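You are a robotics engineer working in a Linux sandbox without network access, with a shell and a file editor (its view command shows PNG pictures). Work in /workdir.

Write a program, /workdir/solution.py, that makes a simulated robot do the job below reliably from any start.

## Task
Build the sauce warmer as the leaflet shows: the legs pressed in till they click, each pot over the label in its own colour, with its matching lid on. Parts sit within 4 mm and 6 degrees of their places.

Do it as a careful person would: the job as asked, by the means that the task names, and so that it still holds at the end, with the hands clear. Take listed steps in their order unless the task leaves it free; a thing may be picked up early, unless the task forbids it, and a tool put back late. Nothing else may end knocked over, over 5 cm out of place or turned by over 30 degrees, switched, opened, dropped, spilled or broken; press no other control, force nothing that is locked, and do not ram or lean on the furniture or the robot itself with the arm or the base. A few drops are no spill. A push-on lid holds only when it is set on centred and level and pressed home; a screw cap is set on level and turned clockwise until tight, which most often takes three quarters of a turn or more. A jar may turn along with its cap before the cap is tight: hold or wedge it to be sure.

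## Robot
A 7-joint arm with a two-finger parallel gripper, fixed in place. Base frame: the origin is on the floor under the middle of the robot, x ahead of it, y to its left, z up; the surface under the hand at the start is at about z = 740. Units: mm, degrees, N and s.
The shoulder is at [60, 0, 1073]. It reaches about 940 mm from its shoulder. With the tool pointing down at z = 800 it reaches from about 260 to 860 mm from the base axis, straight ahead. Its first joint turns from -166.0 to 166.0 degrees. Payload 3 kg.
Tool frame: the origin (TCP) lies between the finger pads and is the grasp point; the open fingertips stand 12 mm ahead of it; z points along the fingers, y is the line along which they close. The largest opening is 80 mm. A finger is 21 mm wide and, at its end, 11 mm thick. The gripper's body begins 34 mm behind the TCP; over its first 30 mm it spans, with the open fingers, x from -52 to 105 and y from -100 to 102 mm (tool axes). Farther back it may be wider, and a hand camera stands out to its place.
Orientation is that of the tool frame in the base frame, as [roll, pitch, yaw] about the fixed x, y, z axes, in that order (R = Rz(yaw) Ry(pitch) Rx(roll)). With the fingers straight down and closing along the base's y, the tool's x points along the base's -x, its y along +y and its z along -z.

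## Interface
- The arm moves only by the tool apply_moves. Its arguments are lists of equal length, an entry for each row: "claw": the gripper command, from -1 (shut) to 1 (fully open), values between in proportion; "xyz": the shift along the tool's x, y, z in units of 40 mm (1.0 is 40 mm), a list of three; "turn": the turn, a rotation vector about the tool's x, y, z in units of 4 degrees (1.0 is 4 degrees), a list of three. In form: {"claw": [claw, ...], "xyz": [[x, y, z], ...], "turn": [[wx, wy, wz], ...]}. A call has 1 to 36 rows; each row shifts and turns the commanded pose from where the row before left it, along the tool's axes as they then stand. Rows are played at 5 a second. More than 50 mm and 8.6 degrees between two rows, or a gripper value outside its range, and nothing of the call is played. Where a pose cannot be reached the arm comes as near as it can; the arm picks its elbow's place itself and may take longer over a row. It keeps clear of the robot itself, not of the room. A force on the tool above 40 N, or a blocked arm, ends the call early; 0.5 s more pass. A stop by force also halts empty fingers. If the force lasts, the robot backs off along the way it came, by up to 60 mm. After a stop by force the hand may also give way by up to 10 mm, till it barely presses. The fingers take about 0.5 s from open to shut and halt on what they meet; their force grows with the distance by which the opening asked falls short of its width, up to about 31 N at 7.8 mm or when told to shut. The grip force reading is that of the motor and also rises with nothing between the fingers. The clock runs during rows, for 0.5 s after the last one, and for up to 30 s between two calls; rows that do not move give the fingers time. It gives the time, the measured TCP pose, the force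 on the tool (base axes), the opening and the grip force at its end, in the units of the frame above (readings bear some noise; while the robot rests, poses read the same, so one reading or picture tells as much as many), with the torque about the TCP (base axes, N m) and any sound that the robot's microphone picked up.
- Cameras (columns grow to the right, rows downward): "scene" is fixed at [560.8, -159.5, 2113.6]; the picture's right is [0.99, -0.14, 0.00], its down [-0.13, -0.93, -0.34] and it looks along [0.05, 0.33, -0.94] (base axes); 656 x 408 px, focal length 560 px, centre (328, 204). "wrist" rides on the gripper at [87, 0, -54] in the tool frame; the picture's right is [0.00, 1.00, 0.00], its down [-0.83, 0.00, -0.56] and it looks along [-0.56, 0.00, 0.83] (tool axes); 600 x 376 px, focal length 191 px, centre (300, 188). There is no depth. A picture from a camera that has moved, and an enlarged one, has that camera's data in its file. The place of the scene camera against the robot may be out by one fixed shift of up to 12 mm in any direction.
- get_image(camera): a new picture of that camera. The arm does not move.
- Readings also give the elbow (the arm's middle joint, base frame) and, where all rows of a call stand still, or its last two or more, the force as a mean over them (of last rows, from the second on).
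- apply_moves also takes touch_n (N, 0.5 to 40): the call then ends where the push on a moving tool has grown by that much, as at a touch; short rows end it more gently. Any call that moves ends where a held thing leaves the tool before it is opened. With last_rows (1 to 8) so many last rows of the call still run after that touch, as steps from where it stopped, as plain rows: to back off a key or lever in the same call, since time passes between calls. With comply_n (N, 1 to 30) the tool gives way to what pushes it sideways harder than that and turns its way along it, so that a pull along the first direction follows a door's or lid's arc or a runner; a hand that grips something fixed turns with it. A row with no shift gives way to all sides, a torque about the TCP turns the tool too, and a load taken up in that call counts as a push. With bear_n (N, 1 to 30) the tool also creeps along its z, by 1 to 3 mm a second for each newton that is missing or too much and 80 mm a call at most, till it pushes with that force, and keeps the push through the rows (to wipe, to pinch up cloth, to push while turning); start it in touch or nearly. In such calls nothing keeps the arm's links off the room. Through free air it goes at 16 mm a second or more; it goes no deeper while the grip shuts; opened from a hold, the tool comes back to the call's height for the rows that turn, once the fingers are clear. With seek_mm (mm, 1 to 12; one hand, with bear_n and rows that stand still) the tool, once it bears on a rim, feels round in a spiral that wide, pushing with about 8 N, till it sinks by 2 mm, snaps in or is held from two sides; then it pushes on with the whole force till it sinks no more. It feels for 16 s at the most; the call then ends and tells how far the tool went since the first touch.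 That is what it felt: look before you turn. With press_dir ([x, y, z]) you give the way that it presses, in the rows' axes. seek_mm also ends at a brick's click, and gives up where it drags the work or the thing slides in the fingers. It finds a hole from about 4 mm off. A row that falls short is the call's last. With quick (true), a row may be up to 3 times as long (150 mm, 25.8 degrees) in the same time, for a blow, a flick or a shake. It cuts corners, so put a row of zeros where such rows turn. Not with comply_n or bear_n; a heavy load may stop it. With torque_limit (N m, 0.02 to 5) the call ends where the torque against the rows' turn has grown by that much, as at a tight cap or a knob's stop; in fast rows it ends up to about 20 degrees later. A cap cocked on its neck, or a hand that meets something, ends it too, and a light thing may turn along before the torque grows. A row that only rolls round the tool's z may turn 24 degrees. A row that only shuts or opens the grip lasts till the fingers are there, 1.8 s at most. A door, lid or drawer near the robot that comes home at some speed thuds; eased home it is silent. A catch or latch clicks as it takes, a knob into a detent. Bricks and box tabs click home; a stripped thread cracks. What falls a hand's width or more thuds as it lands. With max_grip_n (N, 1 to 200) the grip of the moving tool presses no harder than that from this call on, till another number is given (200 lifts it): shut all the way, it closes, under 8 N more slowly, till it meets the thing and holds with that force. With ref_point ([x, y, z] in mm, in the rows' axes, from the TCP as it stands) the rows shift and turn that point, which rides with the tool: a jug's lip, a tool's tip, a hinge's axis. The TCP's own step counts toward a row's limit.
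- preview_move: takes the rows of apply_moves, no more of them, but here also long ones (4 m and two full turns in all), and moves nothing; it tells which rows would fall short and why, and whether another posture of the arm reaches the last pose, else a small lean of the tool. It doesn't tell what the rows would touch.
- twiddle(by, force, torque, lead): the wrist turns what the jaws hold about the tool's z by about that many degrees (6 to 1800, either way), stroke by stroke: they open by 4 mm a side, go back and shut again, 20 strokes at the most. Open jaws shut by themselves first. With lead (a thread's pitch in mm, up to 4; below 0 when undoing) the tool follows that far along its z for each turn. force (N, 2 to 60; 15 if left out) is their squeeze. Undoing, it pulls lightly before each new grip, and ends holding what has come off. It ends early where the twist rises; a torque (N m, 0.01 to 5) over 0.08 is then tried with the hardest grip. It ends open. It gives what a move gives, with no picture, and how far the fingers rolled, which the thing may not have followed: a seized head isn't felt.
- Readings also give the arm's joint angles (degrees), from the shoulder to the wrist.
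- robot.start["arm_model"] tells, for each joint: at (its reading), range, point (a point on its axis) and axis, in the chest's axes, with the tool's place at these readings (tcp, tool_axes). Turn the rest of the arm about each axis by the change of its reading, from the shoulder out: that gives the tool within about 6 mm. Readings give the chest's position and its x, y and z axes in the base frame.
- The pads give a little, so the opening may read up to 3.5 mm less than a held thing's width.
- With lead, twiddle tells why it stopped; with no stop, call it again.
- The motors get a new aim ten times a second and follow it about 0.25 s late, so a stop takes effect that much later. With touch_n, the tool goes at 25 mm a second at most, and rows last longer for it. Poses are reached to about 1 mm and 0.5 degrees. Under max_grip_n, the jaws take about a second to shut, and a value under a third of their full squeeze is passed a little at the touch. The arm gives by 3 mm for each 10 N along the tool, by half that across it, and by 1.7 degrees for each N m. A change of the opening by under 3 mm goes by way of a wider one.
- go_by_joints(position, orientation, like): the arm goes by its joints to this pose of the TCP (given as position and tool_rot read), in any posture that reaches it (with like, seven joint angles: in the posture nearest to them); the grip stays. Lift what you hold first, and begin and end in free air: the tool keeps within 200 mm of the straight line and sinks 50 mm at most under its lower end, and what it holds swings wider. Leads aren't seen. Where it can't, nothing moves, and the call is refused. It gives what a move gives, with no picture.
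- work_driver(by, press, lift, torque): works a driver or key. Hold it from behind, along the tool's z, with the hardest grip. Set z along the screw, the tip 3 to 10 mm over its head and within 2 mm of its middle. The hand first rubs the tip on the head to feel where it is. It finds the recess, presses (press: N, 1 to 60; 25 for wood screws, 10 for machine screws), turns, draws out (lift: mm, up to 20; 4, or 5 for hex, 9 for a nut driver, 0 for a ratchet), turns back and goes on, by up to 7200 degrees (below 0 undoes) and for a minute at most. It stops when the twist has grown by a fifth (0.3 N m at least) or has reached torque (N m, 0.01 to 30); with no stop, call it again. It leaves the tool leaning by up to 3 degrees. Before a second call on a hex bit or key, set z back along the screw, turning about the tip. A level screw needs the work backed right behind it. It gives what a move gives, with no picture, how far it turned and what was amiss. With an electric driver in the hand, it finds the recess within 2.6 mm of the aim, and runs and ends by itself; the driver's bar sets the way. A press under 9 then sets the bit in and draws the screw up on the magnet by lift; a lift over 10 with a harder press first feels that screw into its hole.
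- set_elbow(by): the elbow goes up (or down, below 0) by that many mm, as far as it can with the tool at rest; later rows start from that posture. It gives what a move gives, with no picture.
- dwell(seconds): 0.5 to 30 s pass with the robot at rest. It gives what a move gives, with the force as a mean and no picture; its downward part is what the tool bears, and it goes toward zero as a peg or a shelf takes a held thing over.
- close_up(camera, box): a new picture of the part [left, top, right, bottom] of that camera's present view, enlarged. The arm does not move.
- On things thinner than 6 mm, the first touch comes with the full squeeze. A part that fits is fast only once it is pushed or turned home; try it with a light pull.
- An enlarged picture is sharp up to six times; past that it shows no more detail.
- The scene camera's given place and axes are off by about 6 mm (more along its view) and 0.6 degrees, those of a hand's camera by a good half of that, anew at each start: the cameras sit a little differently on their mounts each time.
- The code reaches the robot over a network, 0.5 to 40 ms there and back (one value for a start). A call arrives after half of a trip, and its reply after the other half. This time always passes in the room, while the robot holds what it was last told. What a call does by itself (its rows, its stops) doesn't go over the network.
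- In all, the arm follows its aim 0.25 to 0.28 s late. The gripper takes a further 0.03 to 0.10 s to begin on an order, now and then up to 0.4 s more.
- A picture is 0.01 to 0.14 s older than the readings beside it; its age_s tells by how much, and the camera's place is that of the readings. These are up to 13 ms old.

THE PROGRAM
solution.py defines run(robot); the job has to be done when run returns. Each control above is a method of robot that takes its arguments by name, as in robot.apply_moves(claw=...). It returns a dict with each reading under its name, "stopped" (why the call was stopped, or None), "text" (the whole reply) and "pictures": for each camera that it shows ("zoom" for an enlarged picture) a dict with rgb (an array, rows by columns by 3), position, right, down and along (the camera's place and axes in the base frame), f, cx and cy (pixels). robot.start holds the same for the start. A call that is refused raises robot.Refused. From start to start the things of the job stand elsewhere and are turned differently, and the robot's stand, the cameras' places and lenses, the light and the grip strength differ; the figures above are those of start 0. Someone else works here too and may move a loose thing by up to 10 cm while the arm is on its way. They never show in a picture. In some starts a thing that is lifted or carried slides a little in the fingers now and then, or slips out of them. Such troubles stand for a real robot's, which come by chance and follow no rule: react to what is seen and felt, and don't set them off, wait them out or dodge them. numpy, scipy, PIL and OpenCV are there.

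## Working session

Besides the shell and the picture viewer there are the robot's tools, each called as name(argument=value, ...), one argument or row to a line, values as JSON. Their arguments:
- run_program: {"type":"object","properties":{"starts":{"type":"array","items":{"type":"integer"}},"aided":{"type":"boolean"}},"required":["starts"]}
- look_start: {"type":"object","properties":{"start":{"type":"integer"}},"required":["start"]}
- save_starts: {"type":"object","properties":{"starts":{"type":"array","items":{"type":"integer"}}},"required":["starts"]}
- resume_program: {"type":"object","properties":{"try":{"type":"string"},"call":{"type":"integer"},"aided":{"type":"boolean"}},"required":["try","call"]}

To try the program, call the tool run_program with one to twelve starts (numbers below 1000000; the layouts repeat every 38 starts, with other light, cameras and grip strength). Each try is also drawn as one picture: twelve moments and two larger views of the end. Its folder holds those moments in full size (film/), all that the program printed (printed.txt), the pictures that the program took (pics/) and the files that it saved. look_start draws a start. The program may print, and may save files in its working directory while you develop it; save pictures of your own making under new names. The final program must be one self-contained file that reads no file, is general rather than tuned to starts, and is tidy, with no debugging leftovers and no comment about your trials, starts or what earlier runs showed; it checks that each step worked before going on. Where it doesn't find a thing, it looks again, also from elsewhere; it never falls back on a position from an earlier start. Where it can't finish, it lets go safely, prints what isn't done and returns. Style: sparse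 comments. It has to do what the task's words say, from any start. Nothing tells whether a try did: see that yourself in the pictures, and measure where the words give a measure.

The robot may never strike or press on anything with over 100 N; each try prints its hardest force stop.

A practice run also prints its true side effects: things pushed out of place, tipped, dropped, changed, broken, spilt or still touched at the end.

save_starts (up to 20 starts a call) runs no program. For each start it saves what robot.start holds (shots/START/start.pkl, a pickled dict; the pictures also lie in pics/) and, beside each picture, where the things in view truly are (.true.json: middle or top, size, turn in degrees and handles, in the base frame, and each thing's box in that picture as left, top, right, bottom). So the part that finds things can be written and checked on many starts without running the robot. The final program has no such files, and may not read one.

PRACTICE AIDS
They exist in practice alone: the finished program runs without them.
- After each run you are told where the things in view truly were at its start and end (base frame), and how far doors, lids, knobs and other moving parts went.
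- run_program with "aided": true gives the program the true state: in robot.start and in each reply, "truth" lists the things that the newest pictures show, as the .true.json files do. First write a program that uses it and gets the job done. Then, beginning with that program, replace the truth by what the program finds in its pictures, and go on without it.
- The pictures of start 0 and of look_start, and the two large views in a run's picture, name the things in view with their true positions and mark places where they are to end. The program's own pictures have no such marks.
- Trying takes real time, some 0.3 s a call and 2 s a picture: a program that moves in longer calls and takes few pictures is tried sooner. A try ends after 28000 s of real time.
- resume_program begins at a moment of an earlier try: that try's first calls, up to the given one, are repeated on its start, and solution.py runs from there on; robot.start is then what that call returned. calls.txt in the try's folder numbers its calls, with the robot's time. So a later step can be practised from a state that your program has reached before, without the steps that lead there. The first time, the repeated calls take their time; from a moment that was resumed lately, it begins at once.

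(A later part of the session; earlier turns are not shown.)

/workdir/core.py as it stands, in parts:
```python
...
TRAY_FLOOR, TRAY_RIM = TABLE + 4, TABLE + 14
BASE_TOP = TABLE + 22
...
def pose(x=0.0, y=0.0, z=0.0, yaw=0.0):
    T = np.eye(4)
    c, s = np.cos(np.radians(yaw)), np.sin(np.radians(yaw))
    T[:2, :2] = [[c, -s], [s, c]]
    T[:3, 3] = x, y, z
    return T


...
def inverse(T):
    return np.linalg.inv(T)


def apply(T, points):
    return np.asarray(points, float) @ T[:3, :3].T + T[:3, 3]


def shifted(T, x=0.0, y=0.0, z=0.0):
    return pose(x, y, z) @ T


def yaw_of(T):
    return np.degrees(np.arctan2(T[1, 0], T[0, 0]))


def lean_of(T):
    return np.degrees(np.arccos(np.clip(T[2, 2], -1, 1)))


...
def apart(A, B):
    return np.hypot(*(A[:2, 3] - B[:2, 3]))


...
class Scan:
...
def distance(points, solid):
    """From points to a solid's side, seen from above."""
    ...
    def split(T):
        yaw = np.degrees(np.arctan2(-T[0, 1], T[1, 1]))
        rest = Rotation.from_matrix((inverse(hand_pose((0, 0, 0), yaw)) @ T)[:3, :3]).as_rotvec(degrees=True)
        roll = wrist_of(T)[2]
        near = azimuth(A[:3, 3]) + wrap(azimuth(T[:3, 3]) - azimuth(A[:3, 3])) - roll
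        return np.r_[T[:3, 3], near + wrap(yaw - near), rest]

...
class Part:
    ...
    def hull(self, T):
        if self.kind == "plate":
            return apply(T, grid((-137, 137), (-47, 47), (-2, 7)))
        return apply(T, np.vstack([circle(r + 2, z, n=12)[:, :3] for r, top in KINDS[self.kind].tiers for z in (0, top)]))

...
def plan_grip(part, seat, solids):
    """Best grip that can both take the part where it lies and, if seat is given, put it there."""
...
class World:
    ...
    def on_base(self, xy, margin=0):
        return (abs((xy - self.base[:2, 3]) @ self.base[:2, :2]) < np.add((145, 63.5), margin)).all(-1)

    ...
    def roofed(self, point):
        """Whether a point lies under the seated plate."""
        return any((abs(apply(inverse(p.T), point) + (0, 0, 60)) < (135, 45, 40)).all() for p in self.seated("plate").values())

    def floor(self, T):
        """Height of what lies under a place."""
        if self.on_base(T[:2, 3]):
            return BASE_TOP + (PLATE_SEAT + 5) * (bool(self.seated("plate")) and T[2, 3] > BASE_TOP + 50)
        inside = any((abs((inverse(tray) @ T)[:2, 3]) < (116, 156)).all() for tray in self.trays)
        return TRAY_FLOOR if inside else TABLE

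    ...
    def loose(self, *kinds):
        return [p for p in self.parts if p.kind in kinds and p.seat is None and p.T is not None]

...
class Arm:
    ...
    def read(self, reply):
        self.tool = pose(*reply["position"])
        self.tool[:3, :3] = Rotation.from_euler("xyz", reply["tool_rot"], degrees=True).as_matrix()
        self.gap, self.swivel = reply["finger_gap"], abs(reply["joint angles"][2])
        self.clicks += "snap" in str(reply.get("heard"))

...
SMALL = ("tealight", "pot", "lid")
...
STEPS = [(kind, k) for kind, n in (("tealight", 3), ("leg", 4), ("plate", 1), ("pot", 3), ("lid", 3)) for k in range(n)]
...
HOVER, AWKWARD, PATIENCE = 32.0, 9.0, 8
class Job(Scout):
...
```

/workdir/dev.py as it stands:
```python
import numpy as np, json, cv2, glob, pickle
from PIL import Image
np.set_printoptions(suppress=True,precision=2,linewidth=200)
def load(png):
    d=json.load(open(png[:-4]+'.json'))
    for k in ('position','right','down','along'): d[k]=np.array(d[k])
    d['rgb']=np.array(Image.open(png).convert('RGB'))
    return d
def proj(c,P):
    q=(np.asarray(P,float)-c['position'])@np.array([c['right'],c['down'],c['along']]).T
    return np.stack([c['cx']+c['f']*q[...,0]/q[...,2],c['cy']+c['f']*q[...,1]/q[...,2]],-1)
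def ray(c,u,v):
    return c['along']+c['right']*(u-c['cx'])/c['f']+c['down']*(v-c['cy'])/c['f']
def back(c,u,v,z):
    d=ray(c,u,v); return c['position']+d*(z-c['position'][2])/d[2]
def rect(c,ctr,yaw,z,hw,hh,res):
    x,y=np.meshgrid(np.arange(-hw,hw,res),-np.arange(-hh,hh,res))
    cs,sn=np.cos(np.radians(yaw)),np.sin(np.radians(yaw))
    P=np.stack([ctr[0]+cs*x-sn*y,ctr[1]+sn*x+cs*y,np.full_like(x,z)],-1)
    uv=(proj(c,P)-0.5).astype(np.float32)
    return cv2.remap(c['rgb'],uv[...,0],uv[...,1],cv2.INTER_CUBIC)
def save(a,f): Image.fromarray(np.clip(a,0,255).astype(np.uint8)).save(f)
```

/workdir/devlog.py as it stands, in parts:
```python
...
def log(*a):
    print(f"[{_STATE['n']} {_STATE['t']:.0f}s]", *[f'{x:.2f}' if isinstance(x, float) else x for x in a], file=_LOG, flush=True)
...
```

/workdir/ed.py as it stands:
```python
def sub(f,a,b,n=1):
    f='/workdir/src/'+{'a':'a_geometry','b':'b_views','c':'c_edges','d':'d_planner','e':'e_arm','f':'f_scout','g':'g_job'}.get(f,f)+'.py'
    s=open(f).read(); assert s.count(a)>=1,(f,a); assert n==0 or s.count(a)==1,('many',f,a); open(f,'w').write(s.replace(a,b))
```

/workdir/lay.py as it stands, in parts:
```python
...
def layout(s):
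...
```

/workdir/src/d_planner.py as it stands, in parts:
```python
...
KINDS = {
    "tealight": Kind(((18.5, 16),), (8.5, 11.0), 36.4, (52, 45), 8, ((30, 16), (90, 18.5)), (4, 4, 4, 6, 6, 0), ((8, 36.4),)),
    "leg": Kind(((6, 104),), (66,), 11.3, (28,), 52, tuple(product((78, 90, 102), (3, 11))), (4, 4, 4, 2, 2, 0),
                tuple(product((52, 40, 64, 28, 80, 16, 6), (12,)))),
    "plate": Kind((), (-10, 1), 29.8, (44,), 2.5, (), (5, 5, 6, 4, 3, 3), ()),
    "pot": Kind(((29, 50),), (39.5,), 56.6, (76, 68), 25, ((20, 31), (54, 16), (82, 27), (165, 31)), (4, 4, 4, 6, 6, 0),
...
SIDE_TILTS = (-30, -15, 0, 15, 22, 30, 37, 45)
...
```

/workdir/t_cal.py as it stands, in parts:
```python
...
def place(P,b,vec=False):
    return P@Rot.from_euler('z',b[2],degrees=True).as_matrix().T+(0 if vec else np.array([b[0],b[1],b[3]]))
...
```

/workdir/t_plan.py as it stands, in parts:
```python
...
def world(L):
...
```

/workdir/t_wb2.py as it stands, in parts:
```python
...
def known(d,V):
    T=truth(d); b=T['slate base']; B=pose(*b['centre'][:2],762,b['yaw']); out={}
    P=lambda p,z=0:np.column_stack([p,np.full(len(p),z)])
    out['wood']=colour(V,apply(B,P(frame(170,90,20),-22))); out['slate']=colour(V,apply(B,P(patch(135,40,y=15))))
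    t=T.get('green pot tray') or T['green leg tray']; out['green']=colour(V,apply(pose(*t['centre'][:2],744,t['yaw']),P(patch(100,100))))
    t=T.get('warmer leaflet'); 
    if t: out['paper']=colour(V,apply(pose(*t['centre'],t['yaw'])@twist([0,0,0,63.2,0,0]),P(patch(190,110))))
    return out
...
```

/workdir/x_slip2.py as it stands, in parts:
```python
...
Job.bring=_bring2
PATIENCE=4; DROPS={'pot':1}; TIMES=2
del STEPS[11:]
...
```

```bash
cd /workdir && diff tmp/src_v9/d_planner.py src/d_planner.py; python3 - <<'E'
from ed import sub
sub('d','''    ends = [((25, 50), -90), ((25, 50), 90)] * int(part.kind == "pot" and abs(lean - 90) < 15)
    for ((height, width), off), tilt, flip in product([*product(KINDS[part.kind].girths, askew), *ends], SIDE_TILTS, (0, 180)):
''','''    for (height, width), off, tilt, flip in product(KINDS[part.kind].girths, askew, SIDE_TILTS, (0, 180)):
''')
E
grep -n "" runs/055_start245/log.txt | awk -F'[][]' '{split($2,a," "); if (a[1]>=320 && a[1]<455) print}' | grep -E "DROP|SETBACK|hunt|\] grip|STOP|side|turned|pin|TRUTH red s" | sed -E 's/^[0-9]+://; s/ +/ /g; s/ was \[[^]]*\]//' | cut -c1-130 | head -40
```

```text
306c306,307
<     for (height, width), off, tilt, flip in product(KINDS[part.kind].girths, askew, SIDE_TILTS, (0, 180)):
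---
>     ends = [((25, 50), -90), ((25, 50), 90)] * int(part.kind == "pot" and abs(lean - 90) < 15)
>     for ((height, width), off), tilt, flip in product([*product(KINDS[part.kind].girths, askew), *ends], SIDE_TILTS, (0, 180)):
316c317
<             cost = max(lean - tilt - (55 if flip else 25), 0) / 15 + 3 * (lean < 172 and off != 0)
---
>             cost = max(lean - tilt - (55 if flip else 25), 0) / 15 + (lean < 172) * abs(off) ** 0.5
392a394,397
> 
>     def roofed(self, point):
>         """Whether a point lies under the seated plate."""
>         return any((abs(apply(inverse(p.T), point) + (0, 0, 60)) < (135, 45, 40)).all() for p in self.seated("plate").values())
[320 423s] TRUTH red sauce pot [354.0, 428.0, 767.0] yaw -39.00 tilt 82 tcp [265. 421.4 914.3]
[320 423s] DROP red pot 13 of 18 [321.91 409.44 865.72] tilt 0.01 brink 0 base 102.90
[320 423s] SETBACK dropped on purpose
[337 444s] confirm pink lid 0.91 [416.68 279.09 744. ] [ 0.09 -0.11]
[337 444s] confirm pink pot 0.68 [544.62 98.03 740. ] [ 0.27 -0.16]
[344 456s] hunt red pot 0.61 [355.06 428.64 765.79] 78.95 33.54
[344 456s] grip red pot 10.48 tilt -22.00 [426.41 -82.33] 68
[349 473s] side grip [0.46 0.04 0.32] gap 49.10
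[353 480s] turned up 78.95 [ 0.59 0.11 -3.6 ] [405.86 487.52 740. ]
[355 483s] TRUTH red sauce pot [417.0, 472.0, 766.0] yaw 95.00 tilt 83 tcp [405.6 486.4 841.6]
[355 483s] grip red pot 3.27 tilt -0.00 [515.16 -85.35] 76
[357 485s] pin red pot 0.28 [396.77 503.2 740. ] [-9.09 15.68] 0.00
[357 485s] SETBACK the red pot isn't where it was
[376 510s] confirm pink lid 0.94 [416.63 279.19 744. ] [-0.05 0.09]
[376 510s] confirm pink pot 0.71 [544.38 98.07 740. ] [-0.24 0.04]
[382 521s] hunt red pot 0.58 [418.45 472.42 765.02] 79.29 27.65
[388 537s] hunt red pot 0.42 [299.11 452.37 758.22] 73.03 -35.10
[396 561s] hunt red pot 0.26 [225.31 465.82 853.8 ] 55.73 144.52
[403 579s] hunt red pot 0.47 [419.76 475.9 776.04] 160.37 -3.52
[403 579s] grip red pot 7.73 tilt 22.00 [573.55 34.82] 67
[408 595s] side grip [ 0.07 -0.69 -1.64] gap 52.50
[408 595s] SETBACK the red pot wasn't gripped properly
[411 600s] TRUTH red sauce pot [417.0, 467.0, 767.0] yaw 84.00 tilt 82 tcp [417.6 468.6 951. ]
[425 619s] confirm pink lid 0.91 [416.91 279.14 744. ] [ 0.27 -0.05]
[425 619s] confirm pink pot 0.69 [544.45 98.13 740. ] [0.07 0.06]
[431 631s] hunt red pot 0.65 [417.97 467.74 765.13] 79.38 16.54
[431 631s] grip red pot 3.91 tilt -0.00 [ 522.29 -144.79] 75
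[436 645s] side grip [-0.03 -0.28 -0.91] gap 55.90
[441 657s] turned up 19.68 [-0.17 0.87 -2.48] [363.86 424.52 740. ]
[443 661s] TRUTH red sauce pot [369.0, 425.0, 765.0] yaw -155.00 tilt 0 tcp [358.9 423.2 855.7]
[443 661s] grip red pot 3.26 tilt -0.00 [440.41 -85.59] 76
[446 666s] pin red pot 0.95 [368.96 425.91 740. ] [5.1 1.39] 0.00
[446 666s] grip red pot 3.25 tilt -0.00 [444.46 -80.96] 76
[448 668s] pin red pot 0.96 [369.25 425.66 740. ] [ 0.29 -0.25] 0.00
[451 671s] pin red pot 0.76 [369.08 426.17 740. ] [-0.17 0.51] 0.00
[454 677s] TRUTH red sauce pot [273.0, 335.0, 765.0] yaw -145.00 tilt 0 tcp [243.6 361.8 942.2]
[454 677s] DROP red pot 8 of 15 [264.87 340.33 877.4 ] tilt 0.04 brink 0 base 156.59
[454 677s] SETBACK dropped on purpose
```

```bash
cd /workdir && python3 - <<'E'
from ed import sub
sub('d','(lean < 172) * abs(off) ** 0.5','3 * (lean < 172 and off != 0)')
s=open('x_slip2.py').read()
a=s.index("PATIENCE=4;")
open('x_slip3.py','w').write(s[:a]+'''_survey=Job.survey
def _survey2(j):
    if _STATE['n']>CAP: log('GIVEUP'); raise KeyboardInterrupt
    return _survey(j)
Job.survey=_survey2
def _build(self,_b=Job.build):
    try: return _b(self)
    except KeyboardInterrupt: return False
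Job.build=_build
''')
open('x_legs.py','w').write("PATIENCE=4; DROPS={'leg':.6}; TIMES=1; CAP=650\ndel STEPS[7:]\n")
open('x_lids.py','w').write("PATIENCE=4; DROPS={'lid':1}; TIMES=1; CAP=800\n")
open('x_pots.py','w').write("PATIENCE=4; DROPS={'pot':1}; TIMES=1; CAP=700\ndel STEPS[11:]\n")
open('x_teas.py','w').write("PATIENCE=4; DROPS={'tealight':1}; TIMES=2; CAP=500\ndel STEPS[3:]\n")
E
python3 build.py devlog.py x_slip3.py x_legs.py
```

```text
(no output)
```

run_program(
  starts=[161,166,171,176,181,186],
  aided=true,
)

```text
start 161: the program ran to its end; ended at 423 s after 250 calls; force stops 0; side effects: none; picture: runs/056_start161/film.png
truly, at the start (base frame, mm): slate base middle [453.0, 396.0, 751.0], turned -45.0 degrees; warmer plate middle [208.0, 655.0, 758.0], turned 41.0 degrees; tealight middle [719.0, -14.0, 748.0], turned 174.0 degrees; red sauce pot middle [791.0, 177.0, 769.0], turned 82.0 degrees; red pot lid middle [742.0, 255.0, 759.0], turned 135.0 degrees; tealight middle [531.0, 477.0, 748.0], turned 124.0 degrees; black sauce pot middle [645.0, 408.0, 765.0], turned 154.0 degrees; black pot lid middle [551.0, 151.0, 759.0], turned 144.0 degrees; tealight middle [861.0, 129.0, 748.0], turned 157.0 degrees; pink sauce pot middle [660.0, 54.0, 769.0], turned 135.0 degrees; pink pot lid middle [657.0, 173.0, 759.0], turned 14.0 degrees; warmer leg middle [212.0, 513.0, 800.0], turned 131.0 degrees; warmer leg middle [258.0, 552.0, 800.0], turned 131.0 degrees; warmer leg middle [303.0, 591.0, 800.0], turned 131.0 degrees; warmer leg middle [348.0, 631.0, 800.0], turned 131.0 degrees
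truly, at the end (base frame, mm): slate base middle [453.0, 396.0, 751.0], turned -45.0 degrees; warmer plate middle [208.0, 655.0, 758.0], turned 41.0 degrees; tealight middle [459.0, 403.0, 764.0], turned -142.0 degrees; red sauce pot middle [791.0, 177.0, 769.0], turned 82.0 degrees; red pot lid middle [742.0, 255.0, 759.0], turned 135.0 degrees; tealight middle [400.0, 460.0, 764.0], turned 134.0 degrees; black sauce pot middle [645.0, 409.0, 765.0], turned 153.0 degrees; black pot lid middle [551.0, 151.0, 759.0], turned 144.0 degrees; tealight middle [518.0, 345.0, 764.0], turned -174.0 degrees; pink sauce pot middle [660.0, 54.0, 769.0], turned 135.0 degrees; pink pot lid middle [657.0, 173.0, 759.0], turned 14.0 degrees; warmer leg middle [347.0, 466.0, 800.0], turned 115.0 degrees; warmer leg middle [395.0, 514.0, 800.0], turned 120.0 degrees; warmer leg middle [522.0, 291.0, 800.0], turned 95.0 degrees; warmer leg middle [570.0, 339.0, 800.0], turned -119.0 degrees; warmer leaflet middle [693.0, 599.0, 873.0], turned -44.0 degrees
Setback: dropped on purpose
Done.

start 166: the program ran to its end; ended at 475 s after 317 calls; force stops 0; side effects: none; picture: runs/056_start166/film.png
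truly, at the start (base frame, mm): slate base middle [382.0, 326.0, 751.0], turned -45.0 degrees; warmer plate middle [128.0, 555.0, 758.0], turned 49.0 degrees; tealight middle [377.0, 135.0, 748.0], turned -174.0 degrees; red sauce pot middle [629.0, -97.0, 765.0], turned -121.0 degrees; red pot lid middle [535.0, 363.0, 755.0], turned -132.0 degrees; tealight middle [397.0, 457.0, 748.0], turned 105.0 degrees; black sauce pot middle [728.0, 19.0, 765.0], turned -109.0 degrees; black pot lid middle [548.0, 54.0, 759.0], turned 162.0 degrees; tealight middle [444.0, 11.0, 748.0], turned -53.0 degrees; pink sauce pot middle [622.0, 125.0, 769.0], turned -52.0 degrees; pink pot lid middle [320.0, 226.0, 755.0], turned 164.0 degrees; warmer leg middle [153.0, 415.0, 800.0], turned 139.0 degrees; warmer leg middle [192.0, 460.0, 800.0], turned 139.0 degrees; warmer leg middle [231.0, 506.0, 800.0], turned 139.0 degrees; warmer leg middle [270.0, 551.0, 800.0], turned 139.0 degrees; green pot tray middle [608.0, 106.0, 747.0], turned -45.0 degrees
truly, at the end (base frame, mm): slate base middle [382.0, 325.0, 751.0], turned -45.0 degrees; warmer plate middle [128.0, 555.0, 758.0], turned 49.0 degrees; tealight middle [331.0, 390.0, 764.0], turned -145.0 degrees; red sauce pot middle [629.0, -97.0, 765.0], turned -121.0 degrees; red pot lid middle [487.0, 416.0, 755.0], turned -131.0 degrees; tealight middle [388.0, 331.0, 764.0], turned 96.0 degrees; black sauce pot middle [728.0, 19.0, 765.0], turned -109.0 degrees; black pot lid middle [548.0, 54.0, 759.0], turned 162.0 degrees; tealight middle [446.0, 273.0, 764.0], turned -18.0 degrees; pink pot lid middle [321.0, 216.0, 755.0], turned 176.0 degrees; warmer leg middle [276.0, 395.0, 800.0], turned -107.0 degrees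; warmer leg middle [324.0, 443.0, 800.0], turned 125.0 degrees; warmer leg middle [451.0, 220.0, 800.0], turned 95.0 degrees; warmer leg middle [500.0, 268.0, 800.0], turned 100.0 degrees; warmer leaflet middle [565.0, 567.0, 873.0], turned -50.0 degrees; green leg tray middle [155.0, 532.0, 753.0], turned -41.0 degrees
Setback: the red lid isn't where it was
Setback: dropped on purpose
Setback: dropped on purpose
Done.

start 171: the program ran to its end; ended at 579 s after 359 calls; force stops 1, the hardest at 40 N; side effects: none; picture: runs/056_start171/film.png
truly, at the start (base frame, mm): slate base middle [373.0, 498.0, 751.0], turned -47.0 degrees; warmer plate middle [128.0, 717.0, 758.0], turned 45.0 degrees; tealight middle [603.0, 320.0, 752.0], turned -69.0 degrees; red sauce pot middle [680.0, 88.0, 765.0], turned 135.0 degrees; red pot lid middle [693.0, 345.0, 759.0], turned 99.0 degrees; tealight middle [582.0, 244.0, 752.0], turned 6.0 degrees; black sauce pot middle [539.0, 168.0, 769.0], turned -154.0 degrees; black pot lid middle [267.0, 396.0, 755.0], turned 79.0 degrees; tealight middle [501.0, 536.0, 748.0], turned 98.0 degrees; pink sauce pot middle [664.0, 207.0, 769.0], turned -16.0 degrees; pink pot lid middle [587.0, 469.0, 755.0], turned 26.0 degrees; warmer leg middle [141.0, 575.0, 800.0], turned 135.0 degrees; warmer leg middle [184.0, 618.0, 800.0], turned 135.0 degrees; warmer leg middle [227.0, 660.0, 800.0], turned 135.0 degrees; warmer leg middle [269.0, 702.0, 800.0], turned 135.0 degrees; green pot tray middle [608.0, 247.0, 747.0], turned -45.0 degrees
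truly, at the end (base frame, mm): slate base middle [373.0, 498.0, 751.0], turned -47.0 degrees; warmer plate middle [128.0, 717.0, 758.0], turned 45.0 degrees; tealight middle [436.0, 443.0, 764.0], turned -52.0 degrees; red sauce pot middle [680.0, 88.0, 765.0], turned 135.0 degrees; red pot lid middle [693.0, 345.0, 759.0], turned 99.0 degrees; tealight middle [380.0, 503.0, 764.0], turned 38.0 degrees; black sauce pot middle [539.0, 168.0, 769.0], turned -154.0 degrees; black pot lid middle [267.0, 396.0, 755.0], turned 79.0 degrees; tealight middle [324.0, 563.0, 764.0], turned 111.0 degrees; pink sauce pot middle [664.0, 207.0, 769.0], turned -16.0 degrees; pink pot lid middle [587.0, 469.0, 755.0], turned 26.0 degrees; warmer leg middle [270.0, 571.0, 800.0], turned -84.0 degrees; warmer leg middle [319.0, 617.0, 800.0], turned 123.0 degrees; warmer leg middle [439.0, 390.0, 800.0], turned 103.0 degrees; warmer leg middle [489.0, 436.0, 800.0], turned 103.0 degrees; warmer leaflet middle [585.0, 709.0, 873.0], turned -47.0 degrees
Setback: dropped on purpose
Setback: dropped on purpose
Setback: dropped on purpose
Done.

start 176: the program ran to its end; ended at 1143 s after 686 calls; force stops 0; side effects: none; picture: runs/056_start176/film.png
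truly, at the start (base frame, mm): slate base middle [528.0, 409.0, 751.0], turned -46.0 degrees; warmer plate middle [260.0, 648.0, 758.0], turned 49.0 degrees; tealight middle [655.0, 466.0, 748.0], turned -161.0 degrees; red sauce pot middle [653.0, 148.0, 769.0], turned -168.0 degrees; red pot lid middle [882.0, 189.0, 759.0], turned -115.0 degrees; tealight middle [725.0, 57.0, 752.0], turned -2.0 degrees; black sauce pot middle [872.0, 345.0, 765.0], turned -56.0 degrees; black pot lid middle [422.0, 293.0, 755.0], turned -53.0 degrees; tealight middle [522.0, 219.0, 748.0], turned 180.0 degrees; pink sauce pot middle [831.0, 44.0, 765.0], turned -42.0 degrees; pink pot lid middle [702.0, 224.0, 759.0], turned 41.0 degrees; warmer leg middle [284.0, 508.0, 800.0], turned 139.0 degrees; warmer leg middle [324.0, 553.0, 800.0], turned 139.0 degrees; warmer leg middle [363.0, 599.0, 800.0], turned 139.0 degrees; warmer leg middle [402.0, 644.0, 800.0], turned 139.0 degrees; green pot tray middle [750.0, 177.0, 747.0], turned -45.0 degrees
truly, at the end (base frame, mm): slate base middle [528.0, 409.0, 751.0], turned -47.0 degrees; warmer plate middle [260.0, 648.0, 758.0], turned 49.0 degrees; tealight middle [534.0, 414.0, 764.0], turned -158.0 degrees; red sauce pot middle [653.0, 148.0, 769.0], turned -168.0 degrees; red pot lid middle [882.0, 189.0, 759.0], turned -114.0 degrees; tealight middle [591.0, 355.0, 764.0], turned 26.0 degrees; black sauce pot middle [720.0, 64.0, 769.0], turned -155.0 degrees; black pot lid middle [422.0, 293.0, 755.0], turned -53.0 degrees; tealight middle [479.0, 475.0, 764.0], turned -160.0 degrees; pink sauce pot middle [831.0, 44.0, 765.0], turned -42.0 degrees; pink pot lid middle [702.0, 224.0, 759.0], turned 41.0 degrees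; warmer leg middle [399.0, 443.0, 792.0], turned -96.0 degrees; warmer leg middle [425.0, 482.0, 800.0], turned 128.0 degrees; warmer leg middle [474.0, 529.0, 800.0], turned -129.0 degrees; warmer leg middle [416.0, 685.0, 767.0], turned 167.0 degrees; green leg tray middle [287.0, 625.0, 753.0], turned -41.0 degrees
Setback: dropped on purpose
Setback: dropped on purpose
Setback: dropped on purpose
Setback: the leg doesn't go in
Setback: the leg wasn't gripped properly
Setback: the leg wasn't gripped properly
Setback: the leg wasn't gripped properly
Not done: leg 3, leg 4

start 181: the program ran to its end; ended at 580 s after 374 calls; force stops 0; side effects: none; picture: runs/056_start181/film.png
truly, at the start (base frame, mm): slate base middle [359.0, 536.0, 751.0], turned 45.0 degrees; warmer plate middle [127.0, 728.0, 758.0], turned 48.0 degrees; tealight middle [736.0, 425.0, 748.0], turned 109.0 degrees; red sauce pot middle [760.0, 176.0, 765.0], turned 158.0 degrees; red pot lid middle [487.0, 200.0, 759.0], turned -50.0 degrees; tealight middle [670.0, 228.0, 752.0], turned 161.0 degrees; black sauce pot middle [733.0, 298.0, 769.0], turned -118.0 degrees; black pot lid middle [544.0, 522.0, 755.0], turned -85.0 degrees; tealight middle [669.0, 96.0, 748.0], turned -170.0 degrees; pink sauce pot middle [396.0, 384.0, 765.0], turned -48.0 degrees; pink pot lid middle [406.0, 278.0, 755.0], turned 103.0 degrees; warmer leg middle [148.0, 588.0, 800.0], turned 138.0 degrees; warmer leg middle [188.0, 632.0, 800.0], turned 138.0 degrees; warmer leg middle [228.0, 677.0, 800.0], turned 138.0 degrees; warmer leg middle [268.0, 721.0, 800.0], turned 138.0 degrees; green leg tray middle [153.0, 705.0, 753.0], turned -42.0 degrees
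truly, at the end (base frame, mm): slate base middle [359.0, 536.0, 751.0], turned 45.0 degrees; warmer plate middle [127.0, 728.0, 758.0], turned 48.0 degrees; tealight middle [797.0, 471.0, 748.0], turned 108.0 degrees; red sauce pot middle [760.0, 176.0, 765.0], turned 158.0 degrees; red pot lid middle [487.0, 200.0, 759.0], turned -50.0 degrees; tealight middle [294.0, 484.0, 764.0], turned -155.0 degrees; black sauce pot middle [733.0, 298.0, 769.0], turned -118.0 degrees; black pot lid middle [544.0, 522.0, 755.0], turned -85.0 degrees; tealight middle [354.0, 543.0, 764.0], turned -116.0 degrees; pink sauce pot middle [396.0, 384.0, 765.0], turned -48.0 degrees; pink pot lid middle [406.0, 278.0, 755.0], turned 103.0 degrees; warmer leg middle [288.0, 431.0, 800.0], turned 119.0 degrees; warmer leg middle [241.0, 479.0, 800.0], turned 108.0 degrees; warmer leg middle [417.0, 653.0, 800.0], turned 136.0 degrees; warmer leg middle [465.0, 605.0, 800.0], turned 120.0 degrees; warmer leaflet middle [616.0, 692.0, 873.0], turned -45.0 degrees
Setback: the tealight isn't where it was
Setback: there is no room to grip the tealight
Setback: there is no room to grip the tealight
Setback: there is no room to grip the tealight
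Setback: the leg isn't held any more
Setback: dropped on purpose
Setback: dropped on purpose
Not done: tealight 3

start 186: the program ran to its end; ended at 460 s after 303 calls; force stops 1, the hardest at 40 N; side effects: none; picture: runs/056_start186/film.png
truly, at the start (base frame, mm): slate base middle [531.0, 208.0, 751.0], turned 54.0 degrees; warmer plate middle [214.0, 575.0, 758.0], turned 35.0 degrees; tealight middle [597.0, -92.0, 748.0], turned -100.0 degrees; red sauce pot middle [710.0, -25.0, 769.0], turned -137.0 degrees; red pot lid middle [796.0, 93.0, 759.0], turned -137.0 degrees; tealight middle [490.0, 417.0, 748.0], turned -107.0 degrees; black sauce pot middle [837.0, 216.0, 765.0], turned 146.0 degrees; black pot lid middle [576.0, 43.0, 759.0], turned -37.0 degrees; tealight middle [731.0, 144.0, 752.0], turned 33.0 degrees; pink sauce pot middle [889.0, 1.0, 765.0], turned 7.0 degrees; pink pot lid middle [677.0, 54.0, 759.0], turned -10.0 degrees; warmer leg middle [203.0, 433.0, 800.0], turned 125.0 degrees; warmer leg middle [252.0, 467.0, 800.0], turned 125.0 degrees; warmer leg middle [301.0, 501.0, 800.0], turned 125.0 degrees; warmer leg middle [350.0, 536.0, 800.0], turned 125.0 degrees; green pot tray middle [714.0, 71.0, 747.0], turned -45.0 degrees
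truly, at the end (base frame, mm): slate base middle [531.0, 208.0, 751.0], turned 54.0 degrees; warmer plate middle [214.0, 575.0, 758.0], turned 35.0 degrees; tealight middle [573.0, 278.0, 764.0], turned -61.0 degrees; red sauce pot middle [710.0, -25.0, 769.0], turned -137.0 degrees; red pot lid middle [796.0, 93.0, 759.0], turned -137.0 degrees; tealight middle [477.0, 147.0, 764.0], turned -134.0 degrees; black sauce pot middle [837.0, 216.0, 765.0], turned 146.0 degrees; black pot lid middle [576.0, 43.0, 759.0], turned -37.0 degrees; tealight middle [523.0, 212.0, 764.0], turned 46.0 degrees; pink sauce pot middle [889.0, 1.0, 765.0], turned 7.0 degrees; pink pot lid middle [677.0, 54.0, 759.0], turned -10.0 degrees; warmer leg middle [625.0, 292.0, 800.0], turned 78.0 degrees; warmer leg middle [478.0, 93.0, 800.0], turned 68.0 degrees; warmer leg middle [423.0, 133.0, 800.0], turned 19.0 degrees; warmer leg middle [571.0, 333.0, 800.0], turned 89.0 degrees; green pot tray middle [714.0, 71.0, 747.0], turned -45.0 degrees
Setback: dropped on purpose
Setback: dropped on purpose
Done.
```

```bash
cd /workdir; cat lay.py; cat t_plan.py | head -30; grep -n "DROP" runs/056_start176/log.txt | cut -c1-130; awk -F'[][]' '{split($2,a," "); if (a[1]>=215) print}' runs/056_start176/log.txt | grep -E "DROP|SETBACK|hunt|\] grip|STOP|side|turned|pin|TRUTH warmer leg" | sed -E 's/ +/ /g; s/ was \[[^]]*\]//; s/ tcp.*//' | cut -c1-120 | head -60
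```

```text
from dev import *
import os
def layout(s):
    T={}
    fs=glob.glob(f'shots/{s%38}/pics/*.true.json')+glob.glob(f'shots/{s%38}/*.true.json')
    for f in fs:
        d=json.load(open(f)); d=d if isinstance(d,list) else d.get('things',d)
        for t in d: T[(t['name'],tuple(t['centre']))]=t
    for f in glob.glob('runs/*/truth.json'):
        if int(f.split('start')[1].split('/')[0])%38==s%38:
            for t in json.load(open(f)): T[(t['name'],tuple(t['centre']))]=t
    return list(T.values())
if __name__=='__main__':
    import matplotlib
from core import *
from lay import layout
import time,sys,json
def world(L):
    w=World(); w.parts=[]
    for t in L:
        n=t['name']; T=pose(*t['centre'][:2],t['foot_top_z'][0],t['yaw'])
        if 'base' in n: w.base=shifted(T,z=22)
        elif 'tray' in n: w.trays.append(T)
        elif 'leaflet' in n: w.leaflet=T@pose(0,-96.5)
        else:
            k='plate' if 'plate' in n else 'leg' if 'leg' in n else 'lid' if 'lid' in n else 'pot' if 'pot' in n else 'tealight'
            p=Part(k,n.split()[0] if k in('pot','lid') else '',T)
            if not any(apart(q.T,T)<5 for q in w.parts): w.parts.append(p)
    return w
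if __name__=='__main__':
  for s in range(38):
    w=world(layout(s)); o=[]; t0=time.time()
    if w.leaflet is None:
        pl=w.every('plate')[0].T; yaw=wrap(yaw_of(pl)-azimuth(w.base[:3,3]),-90)%180; 
    for kind in ('tealight','leg','plate','pot','lid'):
        for k,p in enumerate(w.every(kind)):
            if p.colour: k=COLOURS.index(p.colour)
            seat=w.seat(kind,k); S=w.solids(p)
            c,g=plan_grip(p,seat,S)
            if g is None: o.append(f'{kind[:3]}:NONE')
            elif c>3.5:
                tilt=np.degrees(np.arcsin(g.tool[2,0]))
                o.append(f'{kind[:3]}:{c:.1f} t{tilt:.0f} c{clearance(g.tool[None],g.opening,S)[0]:.0f} r{apart(p.T,pose(60)):.0f}')
            p.T=seat; p.seat=k
81:[119 165s] DROP leg 2 of 5 [368.88 492.62 794.  ] tilt 0.02 brink 0 base 180.03
105:[167 251s] DROP leg 3 of 6 [410.27 461.53 798.02] tilt 0.02 brink 0 base 129.04
135:[223 330s] DROP leg 4 of 5 [474.08 529.01 794.  ] tilt 0.00 brink 0 base 131.22
[216 320s] pin leg 0.84 [363.82 598.91 748. ] [ 0.15 -0.28] 48.45
[223 330s] TRUTH warmer leg [478.0, 522.0, 768.0] yaw 133.00 tilt 90
[223 330s] DROP leg 4 of 5 [474.08 529.01 794. ] tilt 0.00 brink 0 base 131.22
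[223 330s] SETBACK dropped on purpose
[240 353s] confirm pink lid 0.86 [702.38 223.75 744. ] [-0.08 -0.06]
[240 353s] confirm pink pot 0.74 [831.78 42.82 740. ] [-0.25 -0.04]
[248 366s] hunt leg 0.84 [478.77 522.03 767.47] 88.56 -41.38
[255 386s] hunt leg 0.72 [399.73 443.31 791.94] 0.30 -166.13
[255 386s] grip leg 0.02 tilt -0.00 [643.31 -1.83] 28
[257 394s] pin leg 0.85 [402.96 644.07 748. ] [ 0.63 -0.76] 48.87
[285 426s] TRUTH warmer leg [484.0, 529.0, 768.0] yaw 49.00 tilt 90
[425 601s] SETBACK the leg doesn't go in
[434 612s] TRUTH warmer leg [416.0, 685.0, 767.0] yaw 167.00 tilt 102
[452 637s] confirm pink lid 0.87 [702.5 223.89 744. ] [0.12 0.14]
[452 637s] confirm pink pot 0.73 [831.95 42.92 740. ] [0.17 0.11]
[458 649s] hunt leg 0.85 [484.95 529.15 767.39] 88.95 -41.43
[465 666s] hunt leg 0.74 [399.76 443.1 792.24] 0.41 -171.96
[472 683s] hunt leg 0.51 [438.16 426.89 787.58] 91.85 -45.16
[479 700s] hunt leg 0.44 [397.35 605.06 768.04] 87.48 -132.24
[488 722s] hunt leg 0.20 [334.51 -19.87 760.75] 96.36 41.27
[497 742s] hunt leg 0.37 [356.02 525.91 776.99] 72.38 49.64
[497 742s] grip leg 0.37 tilt -22.00 [491.41 -99.1 ] 30
[504 760s] side grip [ 0.61 -0.81 0.65] gap 0.00
[504 760s] SETBACK the leg wasn't gripped properly
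[521 784s] confirm pink lid 0.83 [702.64 223.6 744. ] [ 0.14 -0.28]
[521 784s] confirm pink pot 0.69 [832.13 42.5 740. ] [ 0.18 -0.43]
[529 798s] hunt leg 0.86 [484.98 529.23 766.97] 88.73 -41.42
[537 817s] hunt leg 0.23 [367.95 269.63 728.08] 88.26 -46.34
[544 834s] hunt leg 0.38 [376.68 196.06 794.43] 89.55 -45.28
[551 852s] hunt leg 0.53 [485.52 528.89 766.8 ] 90.45 138.73
[558 870s] hunt leg 0.50 [487.55 526.65 769.6 ] 86.34 139.29
[566 888s] hunt leg 0.38 [325.13 521. 766.79] 86.76 50.22
[573 908s] hunt leg 0.36 [430.45 -5.59 786.75] 97.90 136.88
[581 927s] hunt leg 0.41 [356.81 530.72 784.52] 86.86 46.29
[581 927s] grip leg 13.07 tilt -22.00 [601.84 -98.61] 30
[588 948s] side grip [-0.57 -0.59 0.5 ] gap 11.00
[593 960s] turned up 0.47 [1.22 0.25 0.84] [351.57 379.03 740. ]
[595 964s] grip leg 0.03 tilt -0.00 [393.14 2.43] 28
[598 968s] pin leg 0.82 [354.79 378.18 740. ] [ 3.22 -0.85] 0.00
[598 968s] grip leg 0.03 tilt -0.00 [394.43 2.06] 28
[601 970s] pin leg 0.79 [354.65 378.49 740. ] [-0.14 0.32] 0.00
[617 992s] TRUTH warmer leg [473.0, 528.0, 800.0] yaw -128.00 tilt 0
[618 992s] pin leg 0.82 [473.72 528.65 748. ] [-0. 0.36] 48.59
[618 992s] grip leg 16.20 tilt 45.00 [636.03 -69.76] 30
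[624 1006s] side grip [ 0.17 0. -0.69] gap 0.00
[624 1006s] SETBACK the leg wasn't gripped properly
[643 1032s] confirm pink lid 0.88 [702.61 223.83 744. ] [-0.03 0.23]
[643 1032s] confirm pink pot 0.73 [832.05 42.78 740. ] [-0.08 0.29]
[649 1044s] hunt leg 0.71 [399.55 443.08 792.13] 0.25 -173.58
[656 1064s] hunt leg 0.51 [438.7 427.41 786.67] 90.35 -45.88
[663 1082s] hunt leg 0.23 [237.15 336.32 768.82] 73.87 -54.57
[670 1100s] hunt leg 0.29 [232.82 372.61 735.93] 84.70 -46.07
[677 1118s] hunt leg 0.32 [436.31 422.97 755.51] 103.59 -48.91
[677 1118s] grip leg 0.62 tilt 37.00 [502.09 74.98] 30
[683 1139s] side grip [-0.05 -0.87 -0.04] gap 0.00
[683 1139s] SETBACK the leg wasn't gripped properly
```

```bash
cd /workdir && cat > t_legs.py <<'E'
import pickle,glob,re,numpy as np
R=[]
for d in sorted(glob.glob('runs/04[6-9]_*')+glob.glob('runs/05[06]_*')):
    try: L=open(d+'/log.txt').read().splitlines(); C=pickle.load(open(d+'/calls.pkl','rb'))
    except Exception as e: continue
    for l in L:
        m=re.match(r'\[(\d+) \S+\] hunt leg (-?\d\.\d\d) \[(.*?)\] (\S+)',l)
        if not m: continue
        n=int(m[1]); at=np.array(m[3].split(),float)
        T=[t for c in C if n-8<=c[0]<=n for t in c[3].get('truth') or [] if t['name']=='warmer leg']
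        e=min([np.linalg.norm(at-t['centre']) for t in T]+[99])
        R.append((float(m[2]),e,at[2],float(m[4]),d[5:],n))
print('true',sorted((f,int(z)) for f,e,z,*_ in R if e<6))
print('near',sorted((f,int(e),int(z),d,n) for f,e,z,l,d,n in R if 6<=e<25 and f>.42))
print('false',sorted((f,int(z),int(l)) for f,e,z,l,*_ in R if e>=25 and f>.42), len([1 for r in R if r[1]>=25]))
E
python3 t_legs.py
```

```text
true [(0.5, 769), (0.51, 744), (0.53, 766), (0.54, 743), (0.54, 744), (0.54, 744), (0.55, 743), (0.55, 744), (0.55, 744), (0.55, 745), (0.56, 744), (0.56, 744), (0.57, 743), (0.57, 744), (0.58, 743), (0.59, 742), (0.59, 743), (0.59, 743), (0.59, 744), (0.59, 745), (0.6, 744), (0.6, 744), (0.6, 744), (0.6, 753), (0.6, 799), (0.61, 743), (0.61, 743), (0.61, 745), (0.62, 745), (0.63, 744), (0.63, 744), (0.63, 745), (0.64, 745), (0.64, 799), (0.65, 744), (0.65, 745), (0.65, 759), (0.66, 744), (0.66, 744), (0.66, 744), (0.67, 745), (0.67, 745), (0.67, 746), (0.68, 755), (0.68, 792), (0.69, 745), (0.7, 744), (0.7, 745), (0.71, 744), (0.71, 767), (0.71, 792), (0.72, 744), (0.72, 745), (0.72, 745), (0.72, 768), (0.72, 791), (0.73, 744), (0.73, 744), (0.74, 745), (0.74, 745), (0.74, 792), (0.75, 745), (0.75, 753), (0.75, 768), (0.75, 792), (0.76, 767), (0.78, 745), (0.8, 745), (0.81, 745), (0.81, 745), (0.81, 746), (0.81, 759), (0.82, 745), (0.83, 745), (0.84, 745), (0.84, 747), (0.84, 753), (0.84, 767), (0.85, 748), (0.85, 750), (0.85, 753), (0.85, 754), (0.85, 767), (0.85, 767), (0.86, 766), (0.86, 767), (0.91, 764)]
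near [(0.49, 13, 742, '046_start184', 197), (0.59, 12, 744, '049_start180', 108), (0.61, 13, 744, '049_start180', 210)]
false [(0.44, 768, 87), (0.45, 756, 87), (0.51, 786, 90), (0.51, 787, 91)] 27
```

```bash
cd /workdir && python3 - <<'E'
from ed import sub
sub('g','''        astray = [(cost, p) for cost, p in options if cost < AWKWARD and (p.fallen or world.floor(p.T) > TRAY_FLOOR)]
        return min(astray or options, key=lambda o: o[0])''','''        in_the_way = [(cost, p) for cost, p in options if np.isfinite(cost) and world.on_base(p.hull(p.T)[:, :2]).any()]
        fallen = [(cost, p) for cost, p in options if cost < AWKWARD and p.fallen]
        return min(in_the_way or fallen or options, key=lambda o: o[0])''')
sub('f','''            lookalikes = [p for p in others if p.kind in (SMALL if lean_of(T) > 35 else (part.kind,))]
            if world.roofed(centre) or any(np.linalg.norm(centre - apply(p.T, middle)) < 22 for p in lookalikes):''','''            twins = [p.middle() for p in others if p.kind == part.kind or p.kind in SMALL and lean_of(T) > 35]
            if world.roofed(centre) or any(np.linalg.norm(centre - twin) < (22 if part.kind in SMALL else 11) for twin in twins):''')
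sub('f','''            places, yaws = [pose(*bar[:3, 3], yaw_of(bar)), pose(*place[:2, 3], floor + 3, yaw_of(place))], (0, 180)''','''            height, yaws = min(bar[2, 3], BASE_TOP + 6) - 7, (0, 180)
            places = [pose(*bar[:2, 3], height, yaw_of(bar)), pose(*place[:2, 3], floor + 3, yaw_of(place))]''')
sub('d','''    def solids(self):
        if self.kind == "plate":''','''    def middle(self):
        return apply(self.T, (0, 0, KINDS[self.kind].middle))

    def solids(self):
        if self.kind == "plate":''')
E
python3 build.py
cat > t_moved.py <<'E'
# Monte-Carlo: a loose small part is moved by 30..100 mm; can it still be taken?
from t_plan import *
import pickle
def situations(n=6):
    rng=np.random.default_rng(1)
    for s in range(38):
        w=world(layout(s))
        if w.leaflet is None: continue
        for p in w.loose(*SMALL):
            T0=p.T
            for _ in range(n):
                a=rng.uniform(0,2*np.pi); T=shifted(T0,*rng.uniform(30,100)*np.array([np.cos(a),np.sin(a)])); r=KINDS[p.kind].tiers[0][0]
                if min(distance(T[:3,3],q) for q in w.solids(p))<r+5: continue
                T[2,3]=w.floor(T); p.T=T
                yield s,w,p
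            p.T=T0
if __name__=='__main__':
    N=Counter()
    for s,w,p in situations():
        S=w.solids(p); c,g=plan_grip(p,None,S); N['all']+=1
        if g is None:
            r=apart(p.T,pose(60)); fixed=w.solids(*w.loose(*SMALL))
            why='reach' if plan_grip(p,None,np.zeros((0,8)))[1] is None else 'fixed' if plan_grip(p,None,fixed)[1] is None else 'neighbour'
            N[why]+=1
            if why!='neighbour': print(s,p.name,why,round(r),np.round((inverse(w.leaflet)@p.T)[:2,3]),flush=True)
    print(N)
E
OMP_NUM_THREADS=1 timeout 560 python3 t_moved.py
```

```text
0 black pot reach 937 [385. -16.]
0 black pot reach 919 [362. -23.]
0 black pot reach 909 [ 483. -118.]
2 red pot reach 908 [443. -88.]
8 tealight reach 930 [547. -10.]
8 tealight reach 931 [507.  20.]
8 black pot reach 908 [475.  13.]
21 tealight reach 918 [333.  50.]
21 tealight reach 889 [262.  39.]
21 tealight reach 892 [492. -44.]
21 tealight reach 906 [444.  -4.]
21 tealight reach 927 [398.  37.]
24 black pot reach 951 [392.   2.]
24 black pot reach 908 [325. -10.]
Counter({'all': 353, 'reach': 14, 'neighbour': 3})
```

```bash
cd /workdir && cat > t_mv.py <<'E'
import pickle,glob,numpy as np,re
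seen=set(); N=0
for d in sorted(glob.glob('runs/0[1-5]*')):
    try: C=pickle.load(open(d+'/calls.pkl','rb'))
    except Exception: continue
    if not any(c[3].get('truth') for c in C[:20]): continue
    N+=1; known={}; touched=[]
    for n,name,kw,rep in C:
        p=rep.get('position')
        if p is not None and rep['finger_gap']<60 and p[2]<900 and name=='apply_moves' and min(kw['claw'])<-.95: touched.append(np.array(p[:2]))
        for t in rep.get('truth') or []:
            c=np.array(t['centre']); K=known.setdefault(t['name'],[])
            cap={'tealight':3,'warmer leg':4}.get(t['name'],1)
            if any(np.linalg.norm(c-k)<12 for k in K): continue
            if len(K)>=cap and c[2]<775 and t['tilt']<5 and not any(np.linalg.norm(c[:2]-q)<110 for q in touched[-400:]):
                k=min(K,key=lambda k:np.linalg.norm(c-k)); key=(int(d.split('start')[1])%38,t['name'],tuple(np.round(c/5)))
                if key not in seen and np.linalg.norm(c-k)<115: seen.add(key); print(d[5:],n,t['name'],'by',round(np.linalg.norm(c-k)),'r %d -> %d'%tuple(np.hypot(x[0]-60,x[1]) for x in (k,c)))
            K.append(c)
print(N,'runs')
E
python3 t_mv.py
```

```text
014_start39 28 tealight by 31 r 525 -> 526
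017_start78 209 red pot lid by 31 r 493 -> 465
026_start43 52 black sauce pot by 61 r 657 -> 676
027_start40 546 warmer plate by 12 r 618 -> 629
028_start40 475 warmer plate by 40 r 618 -> 629
028_start40 475 green leg tray by 44 r 599 -> 608
029_start37 186 black sauce pot by 57 r 828 -> 865
029_start42 125 warmer plate by 12 r 630 -> 637
031_start54 65 tealight by 54 r 483 -> 529
034_start68 33 tealight by 79 r 423 -> 404
035_start132 80 tealight by 52 r 735 -> 760
035_start132 81 tealight by 28 r 760 -> 774
036_start159 74 black pot lid by 17 r 440 -> 427
036_start185 33 tealight by 55 r 484 -> 500
038_start153 65 black pot lid by 52 r 460 -> 512
038_start167 69 black sauce pot by 61 r 746 -> 704
041_start166 87 red pot lid by 55 r 597 -> 588
042_start173 34 tealight by 53 r 739 -> 786
044_start178 34 tealight by 60 r 548 -> 599
044_start178 35 tealight by 31 r 599 -> 625
045_start175 74 pink sauce pot by 84 r 533 -> 614
050_start214 290 red pot lid by 98 r 843 -> 763
050_start219 74 black pot lid by 86 r 711 -> 626
053_start239 33 tealight by 54 r 405 -> 459
053_start242 37 tealight by 48 r 344 -> 371
054_start160 70 black sauce pot by 57 r 832 -> 886
054_start160 71 black sauce pot by 34 r 886 -> 919
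055_start230 54 tealight by 30 r 785 -> 758
055_start245 33 tealight by 69 r 422 -> 354
055_start251 32 tealight by 92 r 452 -> 529
056_start166 87 red pot lid by 60 r 597 -> 596
056_start181 73 tealight by 49 r 798 -> 846
056_start181 74 tealight by 28 r 846 -> 874
204 runs
```

```bash
cd /workdir; python3 build.py devlog.py x_slip3.py x_lids.py
```

```text
(no output)
```

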